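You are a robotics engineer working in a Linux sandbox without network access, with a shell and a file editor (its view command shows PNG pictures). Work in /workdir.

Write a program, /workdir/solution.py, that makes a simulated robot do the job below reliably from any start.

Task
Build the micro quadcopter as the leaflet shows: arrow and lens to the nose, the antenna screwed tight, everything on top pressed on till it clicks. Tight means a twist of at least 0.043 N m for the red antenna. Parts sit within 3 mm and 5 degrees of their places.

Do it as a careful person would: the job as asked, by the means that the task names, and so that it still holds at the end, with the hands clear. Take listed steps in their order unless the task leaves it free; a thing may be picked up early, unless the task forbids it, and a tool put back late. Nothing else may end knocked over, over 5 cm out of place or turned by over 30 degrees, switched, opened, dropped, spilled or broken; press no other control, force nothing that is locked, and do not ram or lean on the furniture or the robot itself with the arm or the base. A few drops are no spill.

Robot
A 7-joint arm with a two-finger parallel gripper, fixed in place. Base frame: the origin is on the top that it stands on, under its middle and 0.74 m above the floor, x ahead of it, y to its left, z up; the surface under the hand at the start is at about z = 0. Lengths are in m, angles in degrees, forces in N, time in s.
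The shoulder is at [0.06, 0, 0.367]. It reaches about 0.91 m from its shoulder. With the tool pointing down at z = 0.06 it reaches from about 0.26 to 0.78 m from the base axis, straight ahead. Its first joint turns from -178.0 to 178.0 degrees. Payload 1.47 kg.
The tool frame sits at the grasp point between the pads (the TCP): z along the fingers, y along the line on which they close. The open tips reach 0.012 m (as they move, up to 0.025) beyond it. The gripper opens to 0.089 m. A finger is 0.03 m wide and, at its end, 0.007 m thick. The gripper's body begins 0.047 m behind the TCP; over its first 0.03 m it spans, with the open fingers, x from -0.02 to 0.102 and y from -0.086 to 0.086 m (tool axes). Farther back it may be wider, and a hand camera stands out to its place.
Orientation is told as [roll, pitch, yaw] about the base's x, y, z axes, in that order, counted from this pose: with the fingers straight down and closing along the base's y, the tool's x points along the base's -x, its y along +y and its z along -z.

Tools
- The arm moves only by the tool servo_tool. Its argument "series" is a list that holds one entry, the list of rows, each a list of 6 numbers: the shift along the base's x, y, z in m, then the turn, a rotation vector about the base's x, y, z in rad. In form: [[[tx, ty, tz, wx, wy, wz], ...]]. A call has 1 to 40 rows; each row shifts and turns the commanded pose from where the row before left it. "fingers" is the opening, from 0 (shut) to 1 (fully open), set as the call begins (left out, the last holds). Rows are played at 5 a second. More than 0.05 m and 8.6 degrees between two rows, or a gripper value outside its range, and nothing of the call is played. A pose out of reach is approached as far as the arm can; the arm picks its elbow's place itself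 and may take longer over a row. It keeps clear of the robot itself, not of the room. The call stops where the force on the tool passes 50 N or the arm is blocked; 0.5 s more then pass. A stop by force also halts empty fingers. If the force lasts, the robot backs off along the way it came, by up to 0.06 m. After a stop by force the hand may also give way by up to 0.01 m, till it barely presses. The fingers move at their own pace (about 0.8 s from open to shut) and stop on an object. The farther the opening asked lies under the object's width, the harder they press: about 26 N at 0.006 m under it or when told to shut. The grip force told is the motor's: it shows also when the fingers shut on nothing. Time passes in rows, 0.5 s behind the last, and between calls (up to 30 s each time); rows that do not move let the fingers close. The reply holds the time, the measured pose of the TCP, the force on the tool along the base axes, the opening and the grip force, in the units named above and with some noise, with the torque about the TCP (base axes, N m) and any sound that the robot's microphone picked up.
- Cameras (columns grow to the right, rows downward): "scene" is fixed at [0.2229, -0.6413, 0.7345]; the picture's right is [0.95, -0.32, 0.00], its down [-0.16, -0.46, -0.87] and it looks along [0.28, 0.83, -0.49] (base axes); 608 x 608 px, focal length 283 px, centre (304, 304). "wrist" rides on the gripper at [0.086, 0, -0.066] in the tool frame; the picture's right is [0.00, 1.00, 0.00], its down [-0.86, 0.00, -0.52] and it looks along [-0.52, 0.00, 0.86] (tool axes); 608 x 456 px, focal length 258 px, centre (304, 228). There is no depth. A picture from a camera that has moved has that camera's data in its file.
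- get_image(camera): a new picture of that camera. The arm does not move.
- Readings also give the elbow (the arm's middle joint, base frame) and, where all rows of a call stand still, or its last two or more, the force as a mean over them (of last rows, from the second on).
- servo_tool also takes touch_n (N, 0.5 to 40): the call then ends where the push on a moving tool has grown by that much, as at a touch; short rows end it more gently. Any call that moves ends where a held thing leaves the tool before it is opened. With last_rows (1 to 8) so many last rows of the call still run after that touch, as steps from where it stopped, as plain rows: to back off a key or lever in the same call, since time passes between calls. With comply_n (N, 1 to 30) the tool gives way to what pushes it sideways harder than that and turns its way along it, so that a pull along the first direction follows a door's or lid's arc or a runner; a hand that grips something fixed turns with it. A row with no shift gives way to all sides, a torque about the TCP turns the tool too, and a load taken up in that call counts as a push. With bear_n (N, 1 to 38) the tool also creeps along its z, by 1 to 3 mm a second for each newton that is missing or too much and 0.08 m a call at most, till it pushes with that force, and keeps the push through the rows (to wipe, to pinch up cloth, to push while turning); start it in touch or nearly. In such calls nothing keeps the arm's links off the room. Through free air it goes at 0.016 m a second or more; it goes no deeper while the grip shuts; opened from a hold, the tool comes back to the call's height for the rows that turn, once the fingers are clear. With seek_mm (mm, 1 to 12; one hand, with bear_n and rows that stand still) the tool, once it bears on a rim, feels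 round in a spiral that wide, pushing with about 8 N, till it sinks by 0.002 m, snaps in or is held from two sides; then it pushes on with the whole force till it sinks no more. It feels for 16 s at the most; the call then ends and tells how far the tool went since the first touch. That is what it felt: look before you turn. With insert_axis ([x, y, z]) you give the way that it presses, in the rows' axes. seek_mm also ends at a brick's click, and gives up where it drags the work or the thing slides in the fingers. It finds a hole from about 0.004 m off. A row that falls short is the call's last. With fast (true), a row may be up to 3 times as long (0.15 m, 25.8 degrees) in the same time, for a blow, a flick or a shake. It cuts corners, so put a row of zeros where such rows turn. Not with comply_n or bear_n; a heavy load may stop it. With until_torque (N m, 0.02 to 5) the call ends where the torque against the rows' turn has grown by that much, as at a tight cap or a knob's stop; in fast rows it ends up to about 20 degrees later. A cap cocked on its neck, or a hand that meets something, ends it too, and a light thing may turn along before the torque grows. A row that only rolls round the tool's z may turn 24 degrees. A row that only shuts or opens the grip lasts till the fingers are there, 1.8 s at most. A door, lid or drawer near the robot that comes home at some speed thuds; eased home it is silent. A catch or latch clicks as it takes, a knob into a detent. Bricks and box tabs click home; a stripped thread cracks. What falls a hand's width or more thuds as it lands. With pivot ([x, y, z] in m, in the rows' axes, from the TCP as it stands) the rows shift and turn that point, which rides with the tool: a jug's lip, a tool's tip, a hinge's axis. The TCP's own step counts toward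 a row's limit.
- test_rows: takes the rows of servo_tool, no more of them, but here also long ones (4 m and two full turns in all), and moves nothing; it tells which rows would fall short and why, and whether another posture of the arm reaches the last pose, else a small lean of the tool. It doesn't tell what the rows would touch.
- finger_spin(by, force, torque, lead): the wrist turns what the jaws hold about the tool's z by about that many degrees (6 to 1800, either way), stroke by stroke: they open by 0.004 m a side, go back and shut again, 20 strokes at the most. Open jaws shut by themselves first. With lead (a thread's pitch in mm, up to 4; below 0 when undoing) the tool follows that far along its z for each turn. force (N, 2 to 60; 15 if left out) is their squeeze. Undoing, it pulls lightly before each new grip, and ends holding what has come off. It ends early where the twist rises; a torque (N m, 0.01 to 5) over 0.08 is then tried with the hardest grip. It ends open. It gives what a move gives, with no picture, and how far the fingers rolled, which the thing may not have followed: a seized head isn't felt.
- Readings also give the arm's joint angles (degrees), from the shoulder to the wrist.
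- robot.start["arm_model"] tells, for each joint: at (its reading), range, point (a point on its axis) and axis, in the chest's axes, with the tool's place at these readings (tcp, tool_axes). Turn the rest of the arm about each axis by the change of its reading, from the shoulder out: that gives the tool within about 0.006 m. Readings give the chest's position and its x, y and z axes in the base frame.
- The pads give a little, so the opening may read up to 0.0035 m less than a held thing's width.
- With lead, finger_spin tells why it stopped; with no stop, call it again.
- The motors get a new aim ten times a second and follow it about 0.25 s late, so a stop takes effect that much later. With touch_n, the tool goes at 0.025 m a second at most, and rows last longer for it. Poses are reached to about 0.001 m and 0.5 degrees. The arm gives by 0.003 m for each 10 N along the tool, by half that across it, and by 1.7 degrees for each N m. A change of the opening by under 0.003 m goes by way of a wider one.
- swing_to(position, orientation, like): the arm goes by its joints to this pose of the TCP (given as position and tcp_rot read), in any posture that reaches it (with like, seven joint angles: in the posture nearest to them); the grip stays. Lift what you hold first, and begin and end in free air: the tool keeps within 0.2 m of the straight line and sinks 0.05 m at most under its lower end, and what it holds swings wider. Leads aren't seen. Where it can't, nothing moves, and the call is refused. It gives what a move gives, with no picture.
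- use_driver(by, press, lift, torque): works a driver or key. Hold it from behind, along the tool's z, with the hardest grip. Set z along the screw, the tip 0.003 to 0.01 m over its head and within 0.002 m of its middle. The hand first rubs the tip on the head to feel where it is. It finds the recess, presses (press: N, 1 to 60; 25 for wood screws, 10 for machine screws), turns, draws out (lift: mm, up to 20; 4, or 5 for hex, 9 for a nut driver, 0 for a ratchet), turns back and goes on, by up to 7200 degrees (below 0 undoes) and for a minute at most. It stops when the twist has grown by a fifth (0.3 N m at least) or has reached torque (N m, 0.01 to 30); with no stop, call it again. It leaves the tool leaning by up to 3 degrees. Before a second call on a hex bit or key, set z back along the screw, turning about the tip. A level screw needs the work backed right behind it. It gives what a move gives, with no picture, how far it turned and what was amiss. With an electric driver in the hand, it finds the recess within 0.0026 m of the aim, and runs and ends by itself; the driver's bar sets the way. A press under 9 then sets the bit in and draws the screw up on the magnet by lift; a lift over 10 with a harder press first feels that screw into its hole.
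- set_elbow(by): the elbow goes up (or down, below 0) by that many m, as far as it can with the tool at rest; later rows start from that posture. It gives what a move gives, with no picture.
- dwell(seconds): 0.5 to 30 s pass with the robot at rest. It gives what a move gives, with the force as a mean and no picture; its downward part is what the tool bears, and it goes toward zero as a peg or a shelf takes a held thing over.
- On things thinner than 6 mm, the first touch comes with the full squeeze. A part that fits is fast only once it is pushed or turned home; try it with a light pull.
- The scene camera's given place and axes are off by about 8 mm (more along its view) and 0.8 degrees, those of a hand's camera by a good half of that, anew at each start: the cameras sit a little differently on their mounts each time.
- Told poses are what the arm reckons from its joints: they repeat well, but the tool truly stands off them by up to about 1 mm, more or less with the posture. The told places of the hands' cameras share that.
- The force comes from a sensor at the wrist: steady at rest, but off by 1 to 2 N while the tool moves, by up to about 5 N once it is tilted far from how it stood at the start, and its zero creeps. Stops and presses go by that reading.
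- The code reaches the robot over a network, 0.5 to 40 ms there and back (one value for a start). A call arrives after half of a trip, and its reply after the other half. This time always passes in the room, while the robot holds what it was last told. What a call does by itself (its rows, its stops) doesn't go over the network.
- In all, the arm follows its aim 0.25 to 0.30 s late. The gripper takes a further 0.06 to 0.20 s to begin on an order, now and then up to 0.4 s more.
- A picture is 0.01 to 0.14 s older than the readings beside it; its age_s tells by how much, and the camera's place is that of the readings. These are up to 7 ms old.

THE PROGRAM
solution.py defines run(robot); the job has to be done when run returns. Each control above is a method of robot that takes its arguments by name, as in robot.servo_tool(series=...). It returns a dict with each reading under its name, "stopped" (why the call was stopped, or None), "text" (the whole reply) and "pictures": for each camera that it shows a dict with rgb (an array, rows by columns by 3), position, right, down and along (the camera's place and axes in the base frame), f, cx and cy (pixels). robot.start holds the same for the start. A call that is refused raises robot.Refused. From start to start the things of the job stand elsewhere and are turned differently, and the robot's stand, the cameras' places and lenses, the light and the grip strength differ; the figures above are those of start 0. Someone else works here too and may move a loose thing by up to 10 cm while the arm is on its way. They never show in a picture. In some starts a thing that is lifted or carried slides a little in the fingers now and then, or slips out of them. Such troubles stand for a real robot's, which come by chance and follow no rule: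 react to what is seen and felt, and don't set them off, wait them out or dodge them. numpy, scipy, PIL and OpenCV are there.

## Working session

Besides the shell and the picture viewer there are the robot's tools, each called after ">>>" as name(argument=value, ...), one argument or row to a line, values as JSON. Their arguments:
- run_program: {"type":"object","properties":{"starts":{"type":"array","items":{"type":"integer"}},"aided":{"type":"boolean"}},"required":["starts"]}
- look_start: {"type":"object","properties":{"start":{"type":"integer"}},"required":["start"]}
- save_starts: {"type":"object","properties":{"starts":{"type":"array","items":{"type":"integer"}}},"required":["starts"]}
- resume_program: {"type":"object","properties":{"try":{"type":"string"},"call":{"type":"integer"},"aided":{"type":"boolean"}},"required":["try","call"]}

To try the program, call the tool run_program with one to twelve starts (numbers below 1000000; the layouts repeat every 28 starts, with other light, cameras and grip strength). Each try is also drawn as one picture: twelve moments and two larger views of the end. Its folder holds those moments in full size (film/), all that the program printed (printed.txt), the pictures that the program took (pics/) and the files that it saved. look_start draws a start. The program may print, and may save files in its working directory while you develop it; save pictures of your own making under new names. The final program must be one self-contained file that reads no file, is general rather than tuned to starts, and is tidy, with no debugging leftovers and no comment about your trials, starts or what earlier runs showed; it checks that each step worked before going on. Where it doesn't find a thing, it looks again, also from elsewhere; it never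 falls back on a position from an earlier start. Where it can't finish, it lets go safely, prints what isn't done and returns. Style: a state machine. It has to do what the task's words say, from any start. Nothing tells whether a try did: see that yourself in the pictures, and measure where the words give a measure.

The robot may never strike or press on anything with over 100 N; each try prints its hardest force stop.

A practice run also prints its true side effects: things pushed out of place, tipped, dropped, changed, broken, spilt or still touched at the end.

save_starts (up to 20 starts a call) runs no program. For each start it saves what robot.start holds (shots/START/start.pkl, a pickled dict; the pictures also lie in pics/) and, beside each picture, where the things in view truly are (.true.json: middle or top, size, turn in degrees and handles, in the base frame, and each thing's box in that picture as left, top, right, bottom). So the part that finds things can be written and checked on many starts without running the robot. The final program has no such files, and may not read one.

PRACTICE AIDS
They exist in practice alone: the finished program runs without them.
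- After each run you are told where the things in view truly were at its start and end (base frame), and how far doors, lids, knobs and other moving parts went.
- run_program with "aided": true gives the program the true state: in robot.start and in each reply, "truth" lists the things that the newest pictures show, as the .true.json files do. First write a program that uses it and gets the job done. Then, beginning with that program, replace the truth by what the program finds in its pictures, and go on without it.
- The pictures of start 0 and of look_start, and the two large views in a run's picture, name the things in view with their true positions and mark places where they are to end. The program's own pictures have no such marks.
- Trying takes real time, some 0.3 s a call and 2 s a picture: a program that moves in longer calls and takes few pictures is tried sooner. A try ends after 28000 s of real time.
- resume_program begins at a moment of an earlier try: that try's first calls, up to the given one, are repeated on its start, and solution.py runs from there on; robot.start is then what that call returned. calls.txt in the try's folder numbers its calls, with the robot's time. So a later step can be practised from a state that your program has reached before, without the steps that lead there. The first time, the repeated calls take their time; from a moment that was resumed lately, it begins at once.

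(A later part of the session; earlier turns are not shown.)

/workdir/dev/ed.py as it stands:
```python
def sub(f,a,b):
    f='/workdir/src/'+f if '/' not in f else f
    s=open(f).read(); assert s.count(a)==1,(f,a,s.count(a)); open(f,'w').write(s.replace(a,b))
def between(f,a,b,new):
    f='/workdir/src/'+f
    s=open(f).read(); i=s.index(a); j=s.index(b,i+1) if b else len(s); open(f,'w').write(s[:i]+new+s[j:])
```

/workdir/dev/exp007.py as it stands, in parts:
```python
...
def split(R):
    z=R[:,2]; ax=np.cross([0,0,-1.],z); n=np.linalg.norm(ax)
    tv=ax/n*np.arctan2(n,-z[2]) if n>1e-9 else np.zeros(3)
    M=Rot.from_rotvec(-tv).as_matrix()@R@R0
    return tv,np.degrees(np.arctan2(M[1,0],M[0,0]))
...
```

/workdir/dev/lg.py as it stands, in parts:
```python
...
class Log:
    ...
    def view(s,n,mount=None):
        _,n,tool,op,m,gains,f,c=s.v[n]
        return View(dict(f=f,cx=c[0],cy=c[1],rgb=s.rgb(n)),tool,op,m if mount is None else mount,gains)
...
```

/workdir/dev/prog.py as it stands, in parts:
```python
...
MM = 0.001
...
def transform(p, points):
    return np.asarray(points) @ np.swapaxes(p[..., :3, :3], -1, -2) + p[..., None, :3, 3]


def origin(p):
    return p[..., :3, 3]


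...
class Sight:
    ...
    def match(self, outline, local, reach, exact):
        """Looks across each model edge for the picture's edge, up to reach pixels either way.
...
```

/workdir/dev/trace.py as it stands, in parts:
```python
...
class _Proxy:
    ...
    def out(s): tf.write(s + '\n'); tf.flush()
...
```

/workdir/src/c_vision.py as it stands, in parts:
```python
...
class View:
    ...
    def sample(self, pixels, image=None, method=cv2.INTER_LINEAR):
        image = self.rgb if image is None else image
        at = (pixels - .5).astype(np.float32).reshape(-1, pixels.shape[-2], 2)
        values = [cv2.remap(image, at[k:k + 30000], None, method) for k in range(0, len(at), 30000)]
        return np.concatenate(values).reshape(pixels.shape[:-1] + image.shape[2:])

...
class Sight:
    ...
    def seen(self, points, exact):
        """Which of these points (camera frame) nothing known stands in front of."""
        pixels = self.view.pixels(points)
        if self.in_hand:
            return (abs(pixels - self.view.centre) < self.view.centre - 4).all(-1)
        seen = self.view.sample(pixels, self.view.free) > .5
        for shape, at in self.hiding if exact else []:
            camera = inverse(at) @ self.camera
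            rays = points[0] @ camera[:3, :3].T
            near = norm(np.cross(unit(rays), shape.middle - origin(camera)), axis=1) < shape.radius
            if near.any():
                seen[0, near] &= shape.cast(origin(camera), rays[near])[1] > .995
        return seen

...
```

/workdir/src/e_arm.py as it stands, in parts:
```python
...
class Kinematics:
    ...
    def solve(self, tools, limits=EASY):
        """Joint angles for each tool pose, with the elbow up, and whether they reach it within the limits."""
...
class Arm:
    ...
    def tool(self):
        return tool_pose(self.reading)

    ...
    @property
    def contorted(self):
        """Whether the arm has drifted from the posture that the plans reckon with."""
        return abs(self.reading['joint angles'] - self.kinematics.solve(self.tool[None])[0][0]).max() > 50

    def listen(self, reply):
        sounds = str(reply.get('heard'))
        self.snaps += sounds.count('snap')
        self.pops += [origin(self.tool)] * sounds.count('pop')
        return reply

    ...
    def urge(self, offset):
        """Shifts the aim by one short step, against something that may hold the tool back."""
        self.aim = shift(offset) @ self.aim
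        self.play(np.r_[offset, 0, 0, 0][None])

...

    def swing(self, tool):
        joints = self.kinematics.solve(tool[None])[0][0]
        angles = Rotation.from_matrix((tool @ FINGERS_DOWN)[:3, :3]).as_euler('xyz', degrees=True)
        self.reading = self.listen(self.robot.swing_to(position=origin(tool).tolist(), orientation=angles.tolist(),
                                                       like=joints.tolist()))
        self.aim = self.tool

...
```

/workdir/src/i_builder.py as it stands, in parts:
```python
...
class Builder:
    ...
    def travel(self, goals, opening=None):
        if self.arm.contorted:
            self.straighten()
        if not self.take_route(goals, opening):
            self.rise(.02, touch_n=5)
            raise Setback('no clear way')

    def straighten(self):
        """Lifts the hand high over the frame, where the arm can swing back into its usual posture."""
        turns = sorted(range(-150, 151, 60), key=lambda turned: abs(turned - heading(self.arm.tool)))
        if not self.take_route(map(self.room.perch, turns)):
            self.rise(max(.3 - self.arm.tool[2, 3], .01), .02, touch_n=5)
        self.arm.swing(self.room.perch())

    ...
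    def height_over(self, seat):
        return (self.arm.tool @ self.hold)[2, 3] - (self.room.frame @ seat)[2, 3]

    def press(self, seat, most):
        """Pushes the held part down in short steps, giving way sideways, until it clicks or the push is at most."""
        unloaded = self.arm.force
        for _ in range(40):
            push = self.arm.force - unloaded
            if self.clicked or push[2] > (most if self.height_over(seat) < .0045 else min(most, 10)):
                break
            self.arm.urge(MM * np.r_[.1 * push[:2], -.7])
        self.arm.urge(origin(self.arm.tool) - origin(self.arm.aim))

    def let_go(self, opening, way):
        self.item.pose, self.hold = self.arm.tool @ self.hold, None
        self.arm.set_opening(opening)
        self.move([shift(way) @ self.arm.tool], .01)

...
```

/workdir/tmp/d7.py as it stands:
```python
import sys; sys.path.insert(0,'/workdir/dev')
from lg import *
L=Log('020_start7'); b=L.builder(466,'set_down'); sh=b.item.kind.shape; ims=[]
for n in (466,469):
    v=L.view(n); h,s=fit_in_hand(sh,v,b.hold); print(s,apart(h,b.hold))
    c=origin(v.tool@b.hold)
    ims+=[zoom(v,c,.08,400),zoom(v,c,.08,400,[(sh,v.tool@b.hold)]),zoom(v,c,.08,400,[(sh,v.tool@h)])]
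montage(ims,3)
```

View /workdir/tmp/m.png

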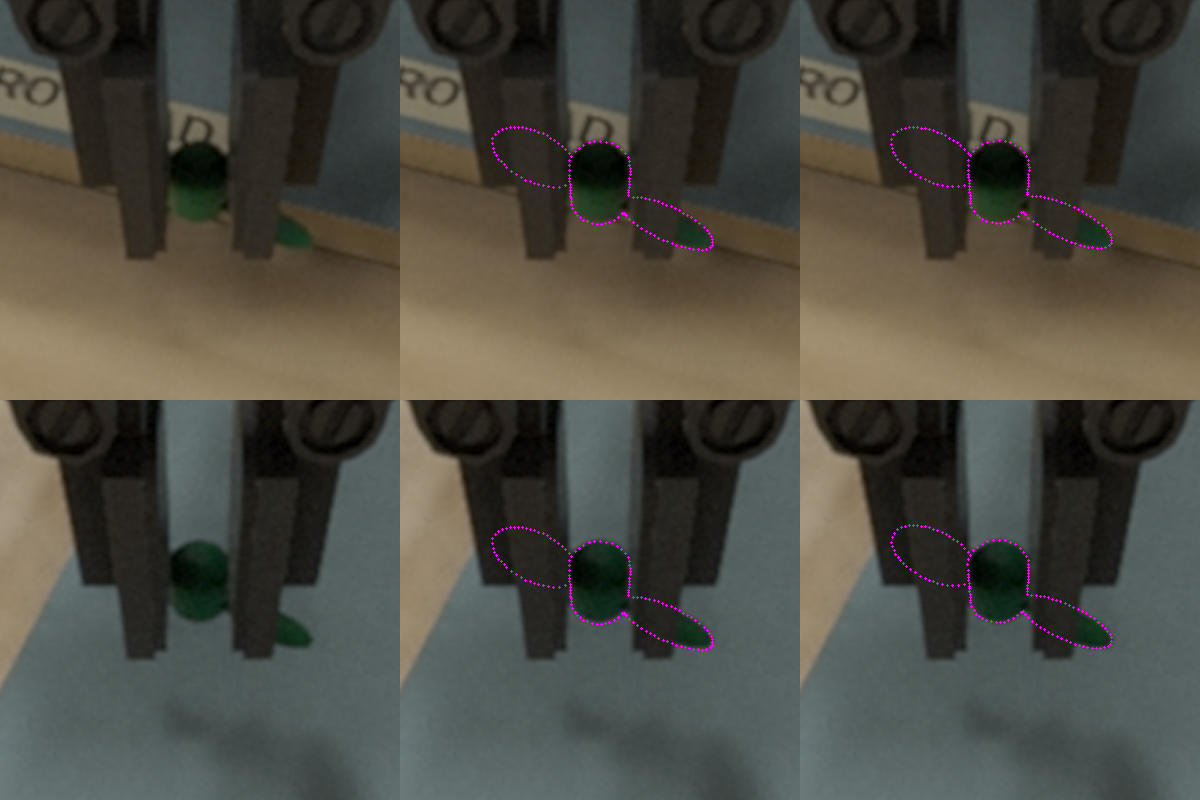

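```bash
cd /workdir && python - <<'EOF'
import sys; sys.path.insert(0,'dev')
from ed import *
sub('c_vision.py','''        if self.in_hand:
            return (abs(pixels - self.view.centre) < self.view.centre - 4).all(-1)
        seen = self.view.sample(pixels, self.view.free) > .5
''','''        seen = self.view.sample(pixels, self.view.free) > .5
        if self.in_hand:
            between_fingers = abs(transform(self.view.mount, points)[..., 1]) < self.view.opening / 2 + 2.5 * MM
            seen |= between_fingers & (abs(pixels - self.view.centre) < self.view.centre - 4).all(-1)
''')
between('i_builder.py','    def press(self','    def let_go','''    def press(self, seat, most):
        """Pushes the held part down in short steps, giving way sideways, until it clicks or the push is at most."""
        unloaded = self.arm.force
        for _ in range(40):
            push = self.arm.force - unloaded
            if self.clicked or push[2] > (most if self.height_over(seat) < .0045 else min(most, 10)):
                break
            self.arm.urge(MM * np.r_[.1 * push[:2], -.7])
        if push[2] > 3.5:
            self.arm.urge(origin(self.arm.tool) - origin(self.arm.aim))

''')
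sub('i_builder.py','''        if self.arm.contorted:
            self.straighten()
''','''        if self.arm.contortion > 35:
            self.arm.raise_elbow()
        if self.arm.contortion > 50:
            self.straighten()
''')
between('e_arm.py','    def contorted(self)','    def listen','''    def contortion(self):
        """By how many degrees a joint has drifted from the posture that the plans reckon with."""
        return abs(self.reading['joint angles'] - self.kinematics.solve(self.tool[None])[0][0]).max()

''')
sub('e_arm.py','''    def swing(self, tool):''','''    def raise_elbow(self):
        with suppress(self.robot.Refused):
            self.reading = self.listen(self.robot.set_elbow(by=.3))
            self.aim = self.tool

    def swing(self, tool):''')
EOF
./mk.sh; python tmp/d7.py; cat tmp/a2.py; python tmp/a2.py 2>&1 | tail -30
```

```text
0.2532340746725753 (np.float64(0.0003886178669692565), np.float64(0.10785485569257489))
0.5191814443567824 (np.float64(0.0006718412325215864), np.float64(0.35476875445392303))
import sys; sys.path.insert(0,'/workdir/dev')
from lg import *
import prog, collections
kinds={s.kind.name:s.kind for s in leaflet_steps()}
res=collections.defaultdict(list); rng=np.random.default_rng(0)
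for s in (1,6,8,10,13,16,21,27):
    L=Log(f'015_start{s}'); prior=None
    for i,e in enumerate(L.e):
        if e[0]=='state' and e[1]=='grip': prior=None
        if e[0]=='hold':
            if prior is None:
                nxt=[x for x in L.e[i:] if x[0]=='state'][0][3]
                prior=cur=inverse(nxt['plan']['tool'])
            k=kinds[e[2]]; m=shift(k.shape.middle); v=L.view(e[1])
            t=time.time(); new,sc=fit_in_hand(k.shape,v,cur); t=time.time()-t
            d=difference(prior@m,new@m)*[1e3,1e3,1e3,57,57,57]
            if norm(d[:3])>1.8 or abs(d[4])>2.5 or sc<.42: print(s,e[1],e[2],d,round(sc,2),round(t,2))
            cur=new
            # simulated slide
            dz=rng.choice([.002,.004,.008]); a=rng.choice([0,0,8,-8,15])
            c=origin(new@m); g=inverse(v.tool)[:3,:3]@Z
            wrong=shift(c+dz*g)@turn(Y,a)@shift(-c)@new
            rec,sc2=fit_in_hand(k.shape,v,wrong); r=difference(v.tool@new@m,v.tool@rec@m)*[1e3,1e3,1e3,57,57,57]
            res[e[2]].append((dz*1e3,a,norm(r[:2]),r[2],norm(r[3:5]),d[4]))
for k,r in res.items():
    r=np.array(r); print(k,len(r),'pitch sd',r[:,5].std().round(2),'lateral p50/p90/max',np.percentile(r[:,2],[50,90,100]),'z',np.percentile(abs(r[:,3]),[50,90,100]),'tilt',np.percentile(r[:,4],[50,90,100]))
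1 225 duct [-0.28  0.19 -1.06  0.51 -0.14  0.54] 0.4 0.26
1 325 green propeller [-1.06  0.01  0.42  0.06  0.06 -0.29] 0.41 0.06
6 277 duct [ 0.53 -0.05 -0.48 -0.14 -0.24  0.58] 0.39 0.26
6 325 orange propeller [-0.69  0.01 -0.57  0.02  0.12  0.18] 0.39 0.05
8 178 battery [-4.7   0.18  4.26  0.12  1.38 -0.21] 0.71 0.06
8 181 battery [-2.76  0.82  1.78  0.36 -1.3   0.02] 0.67 0.07
8 184 battery [-2.55  0.81  1.58  0.71 -1.57  0.31] 0.66 0.06
8 302 battery [-0.18  0.22  0.02  0.51 13.89  0.35] 0.77 0.07
8 305 battery [-0.23  0.25  0.14  0.93 13.96  0.27] 0.61 0.05
8 624 orange propeller [-0.23  0.11 -1.04  0.37 -0.07  0.01] 0.4 0.07
10 237 duct [ 1.74 -0.35 -0.91 -0.27 -0.13  0.02] 0.67 0.24
10 443 orange propeller [ 0.2  -0.28  0.51  0.09 -0.86 -0.27] 0.41 0.07
13 298 duct [ 0.12  0.02  0.31 -0.12  0.26 -0.2 ] 0.37 0.21
13 390 orange propeller [-0.35 -0.06 -0.11 -0.17 -0.02  0.69] 0.36 0.05
21 99 camera [-1.62  0.4   2.5  -0.01  0.28 -0.22] 0.59 0.04
21 102 camera [-1.76  0.18  2.77 -0.4   0.67 -1.32] 0.68 0.06
21 377 duct [ 0.49  0.32  1.76  0.16 -0.33  0.81] 0.65 0.23
21 380 duct [ 0.57  0.24  1.72  0.08 -0.38  0.85] 0.71 0.23
27 269 duct [ 0.19 -0.07 -0.5  -0.25  0.42 -0.17] 0.37 0.22
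flight controller 16 pitch sd 0.4 lateral p50/p90/max [0.14 0.76 0.89] z [0.19 0.98 2.83] tilt [0.38 7.5  9.09]
camera 22 pitch sd 0.43 lateral p50/p90/max [0.3  0.74 0.89] z [0.62 1.92 2.44] tilt [ 3.51 14.74 14.96]
cover 16 pitch sd 0.42 lateral p50/p90/max [0.16 0.79 1.22] z [0.29 2.67 3.92] tilt [ 0.29 14.54 14.84]
battery 34 pitch sd 3.34 lateral p50/p90/max [0.32 0.97 2.41] z [0.92 2.86 5.38] tilt [ 1.05 14.55 14.79]
antenna 22 pitch sd 0.22 lateral p50/p90/max [0.26 0.58 0.67] z [0.45 1.54 1.86] tilt [0.44 7.56 7.66]
duct 64 pitch sd 0.33 lateral p50/p90/max [0.1  0.42 0.61] z [0.08 0.53 7.85] tilt [ 0.13  0.45 12.62]
orange propeller 34 pitch sd 0.38 lateral p50/p90/max [0.23 0.79 0.99] z [0.3  2.57 6.78] tilt [ 0.34  7.86 14.64]
green propeller 28 pitch sd 0.35 lateral p50/p90/max [0.28 0.84 1.16] z [0.5  1.33 1.7 ] tilt [ 0.39  9.95 14.84]
```

```bash
cd /workdir && cp dev/prog.py dev/v021.py && cat > dev/sum.py <<'EOF'
import sys,glob,re
for d in sorted(glob.glob(f'/workdir/runs/{sys.argv[1]}*'),key=lambda d:int(d.split('start')[-1])):
    t=open(d+'/trace.txt').read().split('\n'); st=''; out=[]
    for l in t:
        if l.startswith('=='):
            m=re.match(r'== (\w+) #(\d+) t=(\S+) tries=(\d+) built=(\d+) ?([a-z ]*)',l); st=f'{m[1]}#{m[2]} {m[6].strip()}'
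            if m[1] in ('survey','refasten','set_down','find_fallen'): out.append('  '+st+f' tries={m[4]}')
        elif '!!' in l and not re.match(r'  !! (measure_hold)',l): out.append('  '+st+' '+l.strip()[:130])
        elif 'HEARD' in l and not l.endswith('HEARD snap'): out.append('  '+st+' '+l.split()[0]+' '+l[l.index('HEARD'):])
        elif 'REFUSED' in l or 'set_elbow' in l or 'Traceback' in l: out.append('  '+st+' '+(l.strip()[:60]+' '+l[l.find('j='):] if 'j=' in l else l.strip()[:200]))
    j=' '.join(t); print(d.split('/')[-1],'snaps',j.count('snap'),'pops',len(re.findall(r'HEARD[^#=]*pop',j)),'maxF',max([max(abs(float(x)) for x in f.split(',')) for f in re.findall(r'F=\[([^\]]*)\]',j)]),'last',st); print('\n'.join(out))
EOF
python dev/sum.py 020_start7
```

```text
020_start7 snaps 12 pops 1 maxF 11.7 last finish#560 
  seat#143 battery #151 HEARD pop
  refasten#154  tries=0
  inspect#297 duct !! inspect: the duct is not where it was seen
  survey#303  tries=1
  survey#303  !! straighten [38.5, 49.6, 61.3, 136.3, -56.2, 57.7, -64.2] vs [ 105.   23.    0.  141.    0.   36. -104.]
  seat#370 orange propeller #372 HEARD thud
  seat#370 orange propeller !! seat: the orange propeller slipped out of the fingers
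  find_fallen#372 orange propeller tries=1
  grip#441 green propeller !! grip: the fingers missed the green propeller
  grip#456 green propeller !! grip: the green propeller is not in the fingers as it should be
  set_down#466 green propeller tries=2
  set_down#514 orange propeller tries=0
  inspect#521 orange propeller !! straighten [-62.0, 84.3, 60.0, 125.6, -10.0, -15.0, -74.3] vs [ -21.   44.   22.  116.  114.   39. -154.]
  inspect#521 orange propeller !! straighten [-130.6, -51.6, 135.1, 95.9, 44.4, 51.9, -28.7] vs [13. 40. -0. 99. -0. 41. -2.]
  grip#533 orange propeller !! straighten [-123.9, -59.3, 123.7, 94.5, 56.9, 59.1, 85.8] vs [ 13.  40.   0.  98.   0.  41. 118.]
```

>>> run_program(
  starts=[2,17,4,25,9,11,12,14],
)

```text
start 2: the program ran to its end; ended at 721 s after 442 calls; force stops 0; side effects: none; picture: runs/021_start2/film.png
truly, at the start (base frame, m): green flight controller middle [0.568, 0.11, 0.007], turned 21.0 degrees; blue camera middle [0.476, 0.185, 0.028], turned -116.0 degrees; yellow cover middle [0.509, 0.287, 0.031], turned 123.0 degrees; slim purple battery middle [0.607, 0.264, 0.028], turned 149.0 degrees; red antenna middle [0.175, 0.16, 0.027], turned -86.0 degrees; white duct middle [0.202, 0.245, 0.029], turned -22.0 degrees; white duct middle [0.266, 0.102, 0.011], turned 90.0 degrees; white duct middle [0.261, 0.381, 0.029], turned -86.0 degrees; orange propeller middle [0.659, 0.313, 0.007], turned -62.0 degrees; orange propeller middle [0.271, 0.182, 0.025], turned 15.0 degrees; green propeller middle [0.337, 0.115, 0.007], turned -119.0 degrees; carbon frame middle [0.325, 0.28, 0.042], turned 0.0 degrees; blue jig board middle [0.325, 0.28, 0.017], turned 0.0 degrees
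truly, at the end (base frame, m): blue camera middle [0.325, 0.228, 0.047], turned 0.0 degrees; yellow cover middle [0.325, 0.28, 0.05], turned 180.0 degrees; slim purple battery middle [0.325, 0.28, 0.066], turned 0.0 degrees; red antenna middle [0.325, 0.327, 0.072], turned 98.0 degrees; white duct middle [0.375, 0.238, 0.048], turned 120.0 degrees; white duct middle [0.375, 0.322, 0.048], turned -120.0 degrees; white duct middle [0.275, 0.238, 0.048], turned -120.0 degrees; white duct middle [0.275, 0.322, 0.048], turned 119.0 degrees; orange propeller middle [0.375, 0.322, 0.058], turned 0.0 degrees; orange propeller middle [0.275, 0.238, 0.058], turned 0.0 degrees; green propeller middle [0.275, 0.322, 0.058], turned -179.0 degrees; green propeller middle [0.375, 0.238, 0.058], turned -180.0 degrees; carbon frame middle [0.325, 0.28, 0.042], turned 0.0 degrees; blue jig board middle [0.325, 0.28, 0.017], turned 0.0 degrees; quadcopter leaflet middle [0.316, 0.544, 0.133], turned 3.0 degrees
GRIP: the fingers missed the duct
The quadcopter is built.
clock 720.6 calls 442 cpu 65 rss 299

start 17: the program ran to its end; ended at 1126 s after 760 calls; force stops 0; side effects: none; picture: runs/021_start17/film.png
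truly, at the start (base frame, m): green flight controller middle [0.65, 0.288, 0.025], turned -18.0 degrees; blue camera middle [0.207, 0.366, 0.028], turned 122.0 degrees; yellow cover middle [0.518, 0.114, 0.024], turned -21.0 degrees; slim purple battery middle [0.701, 0.114, 0.009], turned 117.0 degrees; red antenna middle [0.611, 0.389, 0.048], turned 140.0 degrees; white duct middle [0.425, 0.097, 0.011], turned 5.0 degrees; white duct middle [0.305, 0.317, 0.029], turned -45.0 degrees; white duct middle [0.185, 0.305, 0.029], turned 0.0 degrees; white duct middle [0.332, 0.106, 0.011], turned -118.0 degrees; orange propeller middle [0.745, 0.217, 0.007], turned 3.0 degrees; orange propeller middle [0.615, 0.119, 0.007], turned -2.0 degrees; green propeller middle [0.443, 0.382, 0.025], turned 124.0 degrees; green propeller middle [0.666, 0.396, 0.025], turned -98.0 degrees
truly, at the end (base frame, m): blue camera middle [0.425, 0.228, 0.047], turned -2.0 degrees; yellow cover middle [0.425, 0.279, 0.05], turned 180.0 degrees; slim purple battery middle [0.425, 0.279, 0.066], turned 0.0 degrees; red antenna middle [0.425, 0.326, 0.072], turned 152.0 degrees; white duct middle [0.375, 0.321, 0.048], turned 121.0 degrees; white duct middle [0.375, 0.237, 0.048], turned -120.0 degrees; white duct middle [0.475, 0.321, 0.048], turned 125.0 degrees; white duct middle [0.475, 0.237, 0.048], turned 121.0 degrees; orange propeller middle [0.375, 0.237, 0.058], turned -1.0 degrees; orange propeller middle [0.475, 0.321, 0.058], turned 180.0 degrees; green propeller middle [0.475, 0.237, 0.058], turned -180.0 degrees; carbon frame middle [0.425, 0.279, 0.042], turned 0.0 degrees; blue jig board middle [0.425, 0.28, 0.017], turned 0.0 degrees; quadcopter leaflet middle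 [0.367, 0.547, 0.133], turned -4.0 degrees
GRIP: the cover slipped out of the fingers
GRIP: the cover is not in the fingers as it should be
SEAT: the battery does not go onto its seat
INSPECT: the duct is not where it was seen
INSPECT: the duct is not where it was seen
The quadcopter is built.
clock 1126.1 calls 760 cpu 100 rss 303

start 4: the program ran to its end; ended at 362 s after 242 calls; force stops 0; side effects: none; picture: runs/021_start4/film.png
truly, at the start (base frame, m): green flight controller middle [0.776, 0.355, 0.007], turned 56.0 degrees; blue camera middle [0.639, 0.323, 0.028], turned -142.0 degrees; yellow cover middle [0.687, 0.436, 0.021], turned -69.0 degrees; slim purple battery middle [0.765, 0.159, 0.01], turned -177.0 degrees; red antenna middle [0.241, 0.236, 0.048], turned 45.0 degrees; white duct middle [0.233, 0.177, 0.029], turned 169.0 degrees; white duct middle [0.528, 0.083, 0.011], turned -60.0 degrees; white duct middle [0.322, 0.11, 0.02], turned 64.0 degrees; white duct middle [0.227, 0.297, 0.029], turned -169.0 degrees; orange propeller middle [0.392, 0.384, 0.025], turned 44.0 degrees; orange propeller middle [0.653, 0.15, 0.025], turned 79.0 degrees; green propeller middle [0.246, 0.102, 0.007], turned -97.0 degrees; green propeller middle [0.44, 0.116, 0.007], turned -69.0 degrees; carbon frame middle [0.425, 0.28, 0.042], turned 0.0 degrees; quadcopter leaflet middle [0.409, 0.535, 0.133], turned 1.0 degrees; blue jig board middle [0.425, 0.28, 0.017], turned 0.0 degrees
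truly, at the end (base frame, m): green flight controller middle [0.425, 0.28, 0.044], turned 0.0 degrees; blue camera middle [0.425, 0.228, 0.047], turned 0.0 degrees; yellow cover middle [0.717, 0.445, 0.013], turned -83.0 degrees; slim purple battery middle [0.765, 0.159, 0.01], turned -177.0 degrees; red antenna middle [0.241, 0.236, 0.048], turned 45.0 degrees; white duct middle [0.233, 0.177, 0.029], turned 169.0 degrees; white duct middle [0.528, 0.083, 0.011], turned -60.0 degrees; white duct middle [0.322, 0.11, 0.02], turned 64.0 degrees; white duct middle [0.227, 0.297, 0.029], turned -169.0 degrees; orange propeller middle [0.392, 0.384, 0.025], turned 44.0 degrees; orange propeller middle [0.653, 0.15, 0.025], turned 79.0 degrees; green propeller middle [0.246, 0.102, 0.007], turned -97.0 degrees; green propeller middle [0.44, 0.116, 0.007], turned -69.0 degrees; carbon frame middle [0.425, 0.28, 0.042], turned 0.0 degrees; blue jig board middle [0.425, 0.28, 0.017], turned 0.0 degrees; quadcopter leaflet middle [0.409, 0.535, 0.133], turned 1.0 degrees
GRIP: the fingers missed the cover
GRIP: the fingers missed the cover
GRIP: the fingers missed the cover
GRIP: the fingers missed the cover
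GRIP: the fingers missed the cover
GRIP: the fingers missed the cover
GRIP: the fingers missed the cover
GRIP: the fingers missed the cover
Not done: cover, battery, antenna, duct, duct, duct, duct, orange propeller, green propeller, green propeller, orange propeller.
clock 362.3 calls 242 cpu 44 rss 201

start 25: the program ran to its end; ended at 880 s after 525 calls; force stops 0; side effects: none; picture: runs/021_start25/film.png
truly, at the start (base frame, m): green flight controller middle [0.288, -0.705, 0.007], turned -79.0 degrees; blue camera middle [0.345, -0.223, 0.028], turned 125.0 degrees; yellow cover middle [0.112, -0.466, 0.013], turned 128.0 degrees; slim purple battery middle [0.236, -0.612, 0.028], turned -80.0 degrees; red antenna middle [0.324, -0.138, 0.048], turned -41.0 degrees; white duct middle [0.205, -0.135, 0.029], turned -90.0 degrees; white duct middle [0.115, -0.353, 0.02], turned -126.0 degrees; white duct middle [0.224, -0.228, 0.029], turned -35.0 degrees; white duct middle [0.093, -0.21, 0.011], turned -79.0 degrees; orange propeller middle [0.137, -0.682, 0.007], turned -155.0 degrees; orange propeller middle [0.087, -0.621, 0.007], turned -109.0 degrees; green propeller middle [0.338, -0.719, 0.007], turned 157.0 degrees; green propeller middle [0.393, -0.43, 0.025], turned 121.0 degrees
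truly, at the end (base frame, m): blue camera middle [0.229, -0.375, 0.047], turned -89.0 degrees; yellow cover middle [0.28, -0.375, 0.05], turned -90.0 degrees; slim purple battery middle [0.28, -0.375, 0.066], turned -89.0 degrees; red antenna middle [0.327, -0.375, 0.072], turned -53.0 degrees; white duct middle [0.322, -0.325, 0.048], turned 27.0 degrees; white duct middle [0.239, -0.425, 0.048], turned 30.0 degrees; white duct middle [0.238, -0.325, 0.048], turned -95.0 degrees; white duct middle [0.323, -0.425, 0.048], turned -90.0 degrees; orange propeller middle [0.238, -0.325, 0.058], turned 90.0 degrees; orange propeller middle [0.323, -0.425, 0.058], turned -90.0 degrees; green propeller middle [0.239, -0.425, 0.058], turned -90.0 degrees; green propeller middle [0.322, -0.325, 0.058], turned 90.0 degrees; carbon frame middle [0.28, -0.375, 0.042], turned -90.0 degrees; blue jig board middle [0.28, -0.375, 0.017], turned -90.0 degrees; quadcopter leaflet middle [0.545, -0.402, 0.133], turned -89.0 degrees
INSPECT: the duct is not where it was seen
INSPECT: the duct is not where it was seen
GRIP: the orange propeller has been moved
The quadcopter is built.
clock 879.6 calls 525 cpu 92 rss 296

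start 9: the program ran to its end; ended at 875 s after 535 calls; force stops 0; side effects: none; picture: runs/021_start9/film.png
truly, at the start (base frame, m): green flight controller middle [0.371, 0.174, 0.025], turned -172.0 degrees; blue camera middle [0.596, 0.104, 0.01], turned 85.0 degrees; yellow cover middle [0.476, 0.117, 0.017], turned 120.0 degrees; slim purple battery middle [0.555, 0.189, 0.028], turned 84.0 degrees; red antenna middle [0.169, 0.396, 0.048], turned 35.0 degrees; white duct middle [0.185, 0.205, 0.029], turned 0.0 degrees; white duct middle [0.413, 0.386, 0.029], turned 81.0 degrees; white duct middle [0.172, 0.332, 0.029], turned 0.0 degrees; white duct middle [0.257, 0.106, 0.011], turned 9.0 degrees; orange propeller middle [0.685, 0.378, 0.025], turned 173.0 degrees; orange propeller middle [0.754, 0.167, 0.007], turned -22.0 degrees; green propeller middle [0.392, 0.106, 0.007], turned -67.0 degrees; green propeller middle [0.601, 0.236, 0.025], turned 161.0 degrees; landing pad middle [-0.07, 0.317, 0.001], its own corners [[-0.237, 0.159, 0.001], [0.09, 0.155, 0.001], [0.089, 0.485, 0.001], [-0.093, 0.375, 0.001]], 88% lying open; carbon frame middle [0.425, 0.28, 0.042], turned 0.0 degrees; blue jig board middle [0.425, 0.28, 0.017], turned 0.0 degrees
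truly, at the end (base frame, m): blue camera middle [0.425, 0.229, 0.047], turned -1.0 degrees; yellow cover middle [0.425, 0.28, 0.05], turned 180.0 degrees; slim purple battery middle [0.425, 0.28, 0.066], turned -1.0 degrees; red antenna middle [0.425, 0.327, 0.072], turned 9.0 degrees; white duct middle [0.475, 0.238, 0.048], turned 1.0 degrees; white duct middle [0.375, 0.238, 0.048], turned 0.0 degrees; white duct middle [0.375, 0.322, 0.048], turned -118.0 degrees; white duct middle [0.475, 0.322, 0.048], turned -1.0 degrees; orange propeller middle [0.375, 0.238, 0.058], turned 180.0 degrees; orange propeller middle [0.591, 0.118, 0.006], turned 69.0 degrees; green propeller middle [0.475, 0.238, 0.058], turned 0.0 degrees; green propeller middle [0.375, 0.322, 0.058], turned -180.0 degrees; carbon frame middle [0.425, 0.28, 0.042], turned 0.0 degrees; quadcopter leaflet middle [0.459, 0.548, 0.133], turned -4.0 degrees; blue jig board middle [0.425, 0.28, 0.017], turned 0.0 degrees
INSPECT: the duct is not where it was seen
INSPECT: the duct is not where it was seen
INSPECT: the duct is not where it was seen
INSPECT: the duct is not where it was seen
INSPECT: the duct is not where it was seen
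SEAT: the orange propeller slipped out of the fingers
SET_DOWN: the orange propeller slipped out of the fingers
GRIP: the fingers missed the orange propeller
GRIP: there is no grip on the orange propeller
GRIP: there is no grip on the orange propeller
GRIP: there is no grip on the orange propeller
GRIP: there is no grip on the orange propeller
Not done: orange propeller.
clock 875.5 calls 535 cpu 101 rss 292

start 11: the program ran to its end; ended at 778 s after 490 calls; force stops 0; side effects: none; picture: runs/021_start11/film.png
truly, at the start (base frame, m): green flight controller middle [0.764, 0.168, 0.025], turned 0.0 degrees; blue camera middle [0.487, 0.332, 0.028], turned 98.0 degrees; yellow cover middle [0.4, 0.219, 0.031], turned -49.0 degrees; slim purple battery middle [0.527, 0.119, 0.028], turned -104.0 degrees; red antenna middle [0.354, 0.342, 0.048], turned -94.0 degrees; white duct middle [0.285, 0.155, 0.029], turned 0.0 degrees; white duct middle [0.342, 0.074, 0.023], turned -43.0 degrees; white duct middle [0.275, 0.32, 0.029], turned 72.0 degrees; white duct middle [0.466, 0.04, 0.011], turned 168.0 degrees; orange propeller middle [0.408, 0.142, 0.025], turned -9.0 degrees; orange propeller middle [0.799, 0.242, 0.025], turned -45.0 degrees; green propeller middle [0.614, 0.128, 0.025], turned -47.0 degrees; green propeller middle [0.759, 0.352, 0.025], turned 89.0 degrees; carbon frame middle [0.525, 0.23, 0.042], turned 0.0 degrees; blue jig board middle [0.525, 0.23, 0.017], turned 0.0 degrees
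truly, at the end (base frame, m): blue camera middle [0.525, 0.178, 0.047], turned -1.0 degrees; yellow cover middle [0.526, 0.23, 0.05], turned 0.0 degrees; slim purple battery middle [0.526, 0.23, 0.066], turned 0.0 degrees; red antenna middle [0.526, 0.277, 0.072], turned 78.0 degrees; white duct middle [0.476, 0.272, 0.048], turned 121.0 degrees; white duct middle [0.576, 0.188, 0.048], turned 119.0 degrees; white duct middle [0.476, 0.188, 0.048], turned 0.0 degrees; white duct middle [0.576, 0.272, 0.048], turned 0.0 degrees; orange propeller middle [0.476, 0.188, 0.058], turned 0.0 degrees; orange propeller middle [0.576, 0.272, 0.058], turned -180.0 degrees; green propeller middle [0.476, 0.272, 0.058], turned 0.0 degrees; green propeller middle [0.576, 0.188, 0.058], turned 0.0 degrees; carbon frame middle [0.526, 0.23, 0.042], turned 0.0 degrees; blue jig board middle [0.525, 0.23, 0.017], turned 0.0 degrees; quadcopter leaflet middle [0.487, 0.508, 0.133], turned 0.0 degrees
SEAT: the antenna cannot go to its seat as it is held
SET_DOWN: the antenna slipped out of the fingers
GRIP: the duct is not in the fingers as it should be
SET_DOWN: the duct slipped out of the fingers
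INSPECT: the orange propeller is not where it was seen
The quadcopter is built.
clock 778.5 calls 490 cpu 75 rss 297

start 12: the program ran to its end; ended at 704 s after 463 calls; force stops 0; side effects: none; picture: runs/021_start12/film.png
truly, at the start (base frame, m): green flight controller middle [0.501, 0.383, 0.025], turned 45.0 degrees; blue camera middle [0.674, 0.282, 0.028], turned -37.0 degrees; yellow cover middle [0.622, 0.35, 0.031], turned 168.0 degrees; slim purple battery middle [0.708, 0.356, 0.028], turned -166.0 degrees; red antenna middle [0.555, 0.257, 0.048], turned 71.0 degrees; white duct middle [0.252, 0.091, 0.011], turned 110.0 degrees; white duct middle [0.285, 0.205, 0.029], turned 0.0 degrees; white duct middle [0.185, 0.305, 0.029], turned 0.0 degrees; white duct middle [0.307, 0.339, 0.029], turned -56.0 degrees; orange propeller middle [0.35, 0.152, 0.025], turned 9.0 degrees; orange propeller middle [0.691, 0.184, 0.025], turned 146.0 degrees; green propeller middle [0.493, 0.175, 0.025], turned 12.0 degrees; green propeller middle [0.576, 0.101, 0.006], turned -179.0 degrees; carbon frame middle [0.425, 0.28, 0.042], turned 0.0 degrees; quadcopter leaflet middle [0.539, 0.545, 0.133], turned -4.0 degrees; blue jig board middle [0.425, 0.28, 0.017], turned 0.0 degrees
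truly, at the end (base frame, m): blue camera middle [0.426, 0.228, 0.047], turned 0.0 degrees; yellow cover middle [0.426, 0.28, 0.05], turned 180.0 degrees; slim purple battery middle [0.426, 0.28, 0.066], turned 0.0 degrees; red antenna middle [0.426, 0.327, 0.072], turned 96.0 degrees; white duct middle [0.476, 0.238, 0.048], turned 111.0 degrees; white duct middle [0.376, 0.322, 0.048], turned 120.0 degrees; white duct middle [0.476, 0.322, 0.048], turned 120.0 degrees; white duct middle [0.376, 0.238, 0.048], turned -120.0 degrees; orange propeller middle [0.476, 0.322, 0.058], turned 0.0 degrees; orange propeller middle [0.376, 0.238, 0.058], turned 180.0 degrees; green propeller middle [0.376, 0.322, 0.058], turned 0.0 degrees; green propeller middle [0.476, 0.238, 0.058], turned 180.0 degrees; carbon frame middle [0.426, 0.28, 0.042], turned 0.0 degrees; blue jig board middle [0.425, 0.28, 0.017], turned 0.0 degrees; quadcopter leaflet middle [0.539, 0.545, 0.133], turned -4.0 degrees
GRIP: the duct has been moved
INSPECT: the duct is not where it was seen
The quadcopter is built.
clock 704.5 calls 463 cpu 67 rss 297

start 14: the program ran to its end; ended at 550 s after 328 calls; force stops 0; side effects: none; picture: runs/021_start14/film.png
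truly, at the start (base frame, m): green flight controller middle [0.574, 0.311, 0.025], turned 136.0 degrees; blue camera middle [0.637, 0.362, 0.028], turned -70.0 degrees; yellow cover middle [0.781, 0.219, 0.017], turned 3.0 degrees; slim purple battery middle [0.637, 0.225, 0.028], turned -88.0 degrees; red antenna middle [0.543, 0.405, 0.048], turned -43.0 degrees; white duct middle [0.363, 0.093, 0.011], turned 169.0 degrees; white duct middle [0.31, 0.202, 0.029], turned -83.0 degrees; white duct middle [0.223, 0.38, 0.029], turned -103.0 degrees; white duct middle [0.353, 0.282, 0.029], turned -3.0 degrees; orange propeller middle [0.661, 0.285, 0.025], turned 65.0 degrees; orange propeller middle [0.661, 0.104, 0.007], turned -139.0 degrees; green propeller middle [0.586, 0.091, 0.007], turned 160.0 degrees; green propeller middle [0.425, 0.199, 0.025], turned 9.0 degrees; carbon frame middle [0.475, 0.28, 0.042], turned 0.0 degrees; blue jig board middle [0.475, 0.28, 0.017], turned 0.0 degrees
truly, at the end (base frame, m): blue camera middle [0.475, 0.228, 0.047], turned 0.0 degrees; yellow cover middle [0.475, 0.279, 0.05], turned 180.0 degrees; slim purple battery middle [0.475, 0.279, 0.066], turned 0.0 degrees; red antenna middle [0.475, 0.326, 0.072], turned -27.0 degrees; white duct middle [0.525, 0.237, 0.048], turned 121.0 degrees; white duct middle [0.425, 0.321, 0.048], turned -117.0 degrees; white duct middle [0.223, 0.38, 0.029], turned -103.0 degrees; white duct middle [0.425, 0.237, 0.048], turned 0.0 degrees; orange propeller middle [0.661, 0.285, 0.025], turned 65.0 degrees; orange propeller middle [0.661, 0.104, 0.007], turned -139.0 degrees; green propeller middle [0.586, 0.091, 0.007], turned 160.0 degrees; green propeller middle [0.425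, 0.199, 0.025], turned 9.0 degrees; carbon frame middle [0.475, 0.279, 0.042], turned 0.0 degrees; blue jig board middle [0.475, 0.28, 0.017], turned 0.0 degrees; quadcopter leaflet middle [0.493, 0.56, 0.133], turned -2.0 degrees
INSPECT: the duct is not where it was seen
INSPECT: no clear way
INSPECT: no clear way
INSPECT: no clear way
INSPECT: no clear way
INSPECT: no clear way
INSPECT: no clear way
Not done: duct, orange propeller, green propeller, green propeller, orange propeller.
clock 550.0 calls 328 cpu 60 rss 294
```

```bash
cd /workdir; python dev/sum.py 021
```

```text
021_start2 snaps 11 pops 0 maxF 10.9 last finish#440 
  set_down#168 antenna tries=0
  set_down#168 antenna #169 t=234.3 set_elbow  {'by': 0.3} p=[0.2165, 0.1562, 0.082 j=[72, 14, -39, 156, 41, 49, -13]
  inspect#231 duct #241 t=450.1 set_elbow  {'by': 0.3} p=[0.264, 0.3752, 0.1102 j=[77, 17, -14, 138, 10, 26, 130]
  grip#268 duct !! grip: the fingers missed the duct
  inspect#300 duct #307 t=543.6 set_elbow  {'by': 0.3} p=[0.2955, 0.1089, 0.086 j=[61, 11, -34, 154, 10, 38, 92]
  inspect#300 duct #311 t=548.7 set_elbow  {'by': 0.3} p=[0.2898, 0.1067, 0.088 j=[66, 10, -39, 155, 11, 38, 137]
  grip#339 orange propeller #341 t=596.1 set_elbow  {'by': 0.3} p=[0.2977, 0.194, 0.1009 j=[83, 16, -42, 144, 16, 45, 88]
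  seat#349 orange propeller #350 t=605.8 set_elbow  {'by': 0.3} p=[0.2745, 0.182, 0.0872 j=[74, 7, -33, 159, 20, 25, 7]
  inspect#385 green propeller #389 t=651.4 set_elbow  {'by': 0.3} p=[0.3382, 0.121, 0.0872 j=[74, 9, -44, 161, 28, 14, -56]
  inspect#385 green propeller !! straighten [73.8, 8.8, -43.7, 161.3, 27.5, 13.8, -56.4] vs [ 24.   6.   0. 162.   1.  12. -38.]
  grip#420 orange propeller #422 t=696.6 set_elbow  {'by': 0.3} p=[0.6309, 0.3039, 0.082 j=[14, 46, 14, 101, -31, 15, -54]
021_start4 snaps 1 pops 0 maxF 10.0 last finish#240 cover
  set_down#43 flight controller tries=0
  inspect#50 flight controller #51 t=89.2 set_elbow  {'by': 0.3} p=[0.5851, 0.2187, 0.0873] j=[-4, 39, 23, 114, 41, 22, -104]
  inspect#82 camera #83 t=124.1 set_elbow  {'by': 0.3} p=[0.4264, 0.2777, 0.1016 j=[55, 23, -16, 130, 13, 28, 118]
  grip#114 cover !! grip: the fingers missed the cover
  inspect#123 cover #124 t=181.9 set_elbow  {'by': 0.3} p=[0.6755, 0.4008, 0.065 j=[14, 66, 17, 74, 69, 32, -136]
  inspect#123 cover #128 t=189.4 set_elbow  {'by': 0.3} p=[0.6672, 0.4204, 0.092 j=[48, 61, -18, 72, 27, 30, 35]
  grip#131 cover !! grip: the fingers missed the cover
  inspect#141 cover #142 t=210.5 set_elbow  {'by': 0.3} p=[0.6764, 0.3965, 0.058 j=[11, 70, 18, 71, 75, 40, -141]
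  inspect#141 cover #146 t=218.4 set_elbow  {'by': 0.3} p=[0.6662, 0.4188, 0.093 j=[48, 60, -18, 74, 29, 29, 34]
  grip#149 cover #151 t=224.3 set_elbow  {'by': 0.3} p=[0.6666, 0.4163, 0.093 j=[46, 60, -16, 74, 25, 29, 66]
  grip#149 cover !! grip: the fingers missed the cover
  inspect#159 cover #160 t=240.1 set_elbow  {'by': 0.3} p=[0.6749, 0.3967, 0.058 j=[11, 70, 17, 71, 78, 42, -143]
  inspect#159 cover #164 t=247.8 set_elbow  {'by': 0.3} p=[0.6649, 0.4192, 0.092 j=[47, 60, -17, 74, 27, 30, 35]
  grip#167 cover !! grip: the fingers missed the cover
  inspect#176 cover #177 t=267.9 set_elbow  {'by': 0.3} p=[0.6736, 0.429, 0.081] j=[16, 68, 15, 69, 78, 42, -138]
  inspect#176 cover #181 t=275.8 set_elbow  {'by': 0.3} p=[0.6629, 0.4194, 0.093 j=[48, 60, -18, 74, 28, 29, 34]
  grip#184 cover !! grip: the fingers missed the cover
  grip#200 cover !! grip: the fingers missed the cover
  grip#216 cover !! grip: the fingers missed the cover
  grip#231 cover !! grip: the fingers missed the cover
021_start9 snaps 10 pops 0 maxF 10.7 last finish#533 
  grip#213 duct #215 t=415.6 set_elbow  {'by': 0.3} p=[0.1671, 0.3341, 0.106 j=[37, 9, 33, 153, -15, 20, -82]
  inspect#262 duct !! inspect: the duct is not where it was seen
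  survey#268  tries=1
  survey#268  #269 t=500.0 set_elbow  {'by': 0.3} p=[-0.036, 0.345, 0.1071 j=[67, 10, 36, 152, -17, 21, -92]
  inspect#284 duct !! inspect: the duct is not where it was seen
  inspect#293 duct !! inspect: the duct is not where it was seen
  inspect#299 duct !! inspect: the duct is not where it was seen
  inspect#305 duct !! inspect: the duct is not where it was seen
  seat#355 orange propeller #357 HEARD thud
  seat#355 orange propeller !! seat: the orange propeller slipped out of the fingers
  find_fallen#357 orange propeller tries=1
  grip#370 orange propeller #372 t=662.4 set_elbow  {'by': 0.3} p=[0.6652, 0.3603, 0.097 j=[45, 54, -18, 85, 30, 24, 57]
  set_down#456 orange propeller tries=0
  set_down#456 orange propeller #458 HEARD thud
  set_down#456 orange propeller !! set_down: the orange propeller slipped out of the fingers
  find_fallen#458 orange propeller tries=2
  set_down#481 orange propeller tries=2
  grip#500 orange propeller !! grip: the fingers missed the orange propeller
  grip#515 orange propeller !! grip: there is no grip on the orange propeller
  grip#521 orange propeller !! grip: there is no grip on the orange propeller
  grip#527 orange propeller !! grip: there is no grip on the orange propeller
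  grip#533 orange propeller !! grip: there is no grip on the orange propeller
021_start11 snaps 11 pops 0 maxF 10.3 last finish#488 
  seat#161 antenna !! seat: the antenna cannot go to its seat as it is held
  set_down#161 antenna tries=1
  set_down#161 antenna !! set_down: the antenna slipped out of the fingers
  find_fallen#163 antenna tries=3
  grip#211 duct !! grip: the duct is not in the fingers as it should be
  set_down#221 duct tries=1
  set_down#221 duct !! set_down: the duct slipped out of the fingers
  find_fallen#223 duct tries=3
  inspect#321 duct #328 t=570.0 set_elbow  {'by': 0.3} p=[0.4648, 0.0384, 0.087 j=[8, 18, -3, 142, 2, 20, 94]
  inspect#321 duct #332 t=578.8 set_elbow  {'by': 0.3} p=[0.4646, 0.0388, 0.087 j=[-30, 22, 32, 141, -30, 23, -107]
  inspect#352 orange propeller #353 t=610.0 set_elbow  {'by': 0.3} p=[0.5744, 0.2716, 0.106 j=[7, 42, 24, 100, -23, 44, -138]
  inspect#439 orange propeller !! inspect: the orange propeller is not where it was seen
  survey#445  tries=1
  survey#445  #452 t=722.6 set_elbow  {'by': 0.3} p=[0.5358, 0.1193, 0.224 j=[54, 15, -41, 121, 13, 49, 4]
  grip#467 orange propeller #469 t=748.4 set_elbow  {'by': 0.3} p=[0.7729, 0.2347, 0.095 j=[22, 61, -5, 69, 7, 30, 74]
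021_start12 snaps 11 pops 0 maxF 22.7 last finish#461 
  inspect#163 antenna #164 t=214.7 set_elbow  {'by': 0.3} p=[0.4266, 0.2795, 0.124 j=[7, 26, 28, 123, -9, 43, -138]
  grip#230 duct !! grip: the duct has been moved
  inspect#295 duct !! inspect: the duct is not where it was seen
  inspect#301 duct #311 t=528.7 set_elbow  {'by': 0.3} p=[0.1673, 0.3811, 0.118 j=[32, 14, 39, 144, -21, 26, -120]
  grip#338 orange propeller #340 t=571.7 set_elbow  {'by': 0.3} p=[0.6665, 0.1679, 0.109 j=[35, 41, -19, 106, 37, 17, 49]
  set_down#401 green propeller tries=0
  inspect#407 green propeller #408 t=644.4 set_elbow  {'by': 0.3} p=[0.5814, 0.1707, 0.095 j=[-15, 45, 16, 110, 72, 53, -151]
  grip#414 green propeller #416 t=655.7 set_elbow  {'by': 0.3} p=[0.588, 0.1711, 0.1189 j=[35, 35, -18, 108, 16, 40, 82]
021_start14 snaps 6 pops 0 maxF 10.6 last finish#326 duct
  set_down#103 cover tries=0
  inspect#109 cover #110 t=158.4 set_elbow  {'by': 0.3} p=[0.4725, 0.0871, 0.074 j=[-16, 27, 15, 136, 72, 34, -148]
  grip#116 cover #118 t=168.7 set_elbow  {'by': 0.3} p=[0.4724, 0.096, 0.0921 j=[47, 23, -31, 137, 28, 25, 68]
  inspect#213 duct !! inspect: the duct is not where it was seen
  survey#305  tries=0
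  inspect#320 duct !! inspect: no clear way
  inspect#321 duct !! inspect: no clear way
  inspect#322 duct !! inspect: no clear way
  inspect#323 duct !! inspect: no clear way
  inspect#324 duct !! inspect: no clear way
  inspect#325 duct !! inspect: no clear way
021_start17 snaps 12 pops 1 maxF 12.0 last finish#758 
  inspect#62 camera #66 t=99.6 set_elbow  {'by': 0.3} p=[0.2048, 0.3712, 0.1058] j=[33, 16, 33, 143, -22, 24, -20]
  set_down#108 cover tries=0
  set_down#130 cover tries=1
  set_down#130 cover #131 t=175.6 set_elbow  {'by': 0.3} p=[0.5868, 0.2137, 0.084 j=[-11, 51, 22, 97, 42, 53, -132]
  set_down#153 cover tries=2
  set_down#153 cover #154 t=207.3 set_elbow  {'by': 0.3} p=[0.5735, 0.2228, 0.090 j=[44, 35, -19, 120, -15, 12, 60]
  grip#166 cover !! grip: the cover slipped out of the fingers
  find_fallen#174 cover tries=4
  grip#187 cover !! grip: the cover is not in the fingers as it should be
  set_down#196 cover tries=5
  inspect#232 battery #242 t=314.4 set_elbow  {'by': 0.3} p=[0.6947, 0.115, 0.0867 j=[-4, 54, 20, 80, -21, 50, -144]
  seat#254 battery #255 t=333.7 set_elbow  {'by': 0.3} p=[0.6966, 0.1267, 0.066 j=[42, 75, -25, 61, -36, 69, 125]
  seat#254 battery !! seat: the battery does not go onto its seat
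  set_down#328 battery tries=1
  set_down#357 battery tries=2
  inspect#364 battery #365 t=466.3 set_elbow  {'by': 0.3} p=[0.581, 0.1994, 0.0871 j=[-1, 45, 3, 112, 90, 60, -153]
  inspect#364 battery #372 t=475.8 set_elbow  {'by': 0.3} p=[0.587, 0.2138, 0.1259 j=[37, 36, -17, 104, 14, 42, 73]
  seat#387 battery #396 HEARD pop
  refasten#398  tries=0
  inspect#476 duct !! inspect: the duct is not where it was seen
  inspect#485 duct !! inspect: the duct is not where it was seen
  survey#557  tries=0
  inspect#572 duct #582 t=900.6 set_elbow  {'by': 0.3} p=[0.1777, 0.3012, 0.107 j=[31, 4, 36, 159, -7, 18, -136]
  grip#635 green propeller #637 t=974.1 set_elbow  {'by': 0.3} p=[0.4414, 0.3751, 0.103 j=[60, 33, -16, 113, 15, 36, 124]
  set_down#697 orange propeller tries=0
  set_down#722 orange propeller tries=1
  set_down#722 orange propeller #723 t=1082.0 set_elbow  {'by': 0.3} p=[0.5871, 0.1671, 0.08 j=[-12, 45, 13, 110, 74, 51, -143]
  grip#736 orange propeller #738 t=1101.6 set_elbow  {'by': 0.3} p=[0.583, 0.1739, 0.121 j=[44, 36, -27, 108, 24, 41, 78]
021_start25 snaps 11 pops 0 maxF 10.5 last finish#523 
  inspect#28 flight controller #35 t=67.8 set_elbow  {'by': 0.3} p=[0.284, -0.673, 0.0838]  j=[-84, 56, 15, 83, -28, 24, -69]
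  set_down#50 flight controller tries=0
  set_down#79 flight controller tries=1
  inspect#125 camera #126 t=205.5 set_elbow  {'by': 0.3} p=[0.2814, -0.3754, 0.10 j=[-34, 21, -24, 135, 20, 27, 105]
  inspect#155 cover #156 t=240.9 set_elbow  {'by': 0.3} p=[0.2331, -0.3727, 0.10 j=[-36, 17, -27, 141, 18, 26, 102]
  inspect#183 battery #190 t=289.6 set_elbow  {'by': 0.3} p=[0.226, -0.5909, 0.107 j=[-64, 38, -8, 112, 20, 11, 61]
  inspect#183 battery #194 t=297.5 set_elbow  {'by': 0.3} p=[0.234, -0.5807, 0.104 j=[-87, 38, 11, 113, -28, 11, -67]
  grip#224 antenna #226 t=334.3 set_elbow  {'by': 0.3} p=[0.3252, -0.1453, 0.13 j=[-79, -9, 55, 163, 18, 24, 78]
  grip#224 antenna !! straighten [-79.1, -8.9, 54.7, 162.6, 18.5, 23.7, 78.2] vs [-29.  -6.  -0. 163.  -0.  23.  91.]
  inspect#255 duct #256 t=478.4 set_elbow  {'by': 0.3} p=[0.3274, -0.3741, 0.15 j=[-14, 19, -40, 130, 20, 36, 106]
  inspect#255 duct #260 t=482.3 set_elbow  {'by': 0.3} p=[0.2373, -0.2577, 0.10 j=[-14, 15, -39, 143, 13, 46, 85]
  grip#269 duct #271 t=506.2 set_elbow  {'by': 0.3} p=[0.2343, -0.2541, 0.10 j=[-25, 12, -29, 144, 8, 45, 134]
  inspect#315 duct !! inspect: the duct is not where it was seen
  inspect#321 duct #325 t=595.7 set_elbow  {'by': 0.3} p=[0.1169, -0.3595, 0.10 j=[70, -11, -154, 151, -13, 20, 34]
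  inspect#321 duct !! straighten [70.1, -10.8, -153.7, 150.8, -13.3, 19.9, 33.5] vs [-81.   9.   0. 151.   1.  19.  23.]
  inspect#321 duct #335 t=617.4 set_elbow  {'by': 0.3} p=[0.1082, -0.3549, 0.10 j=[-39, 12, -39, 151, 22, 21, 112]
  survey#357  tries=0
  inspect#372 duct !! inspect: the duct is not where it was seen
  grip#413 orange propeller !! grip: the orange propeller has been moved
```

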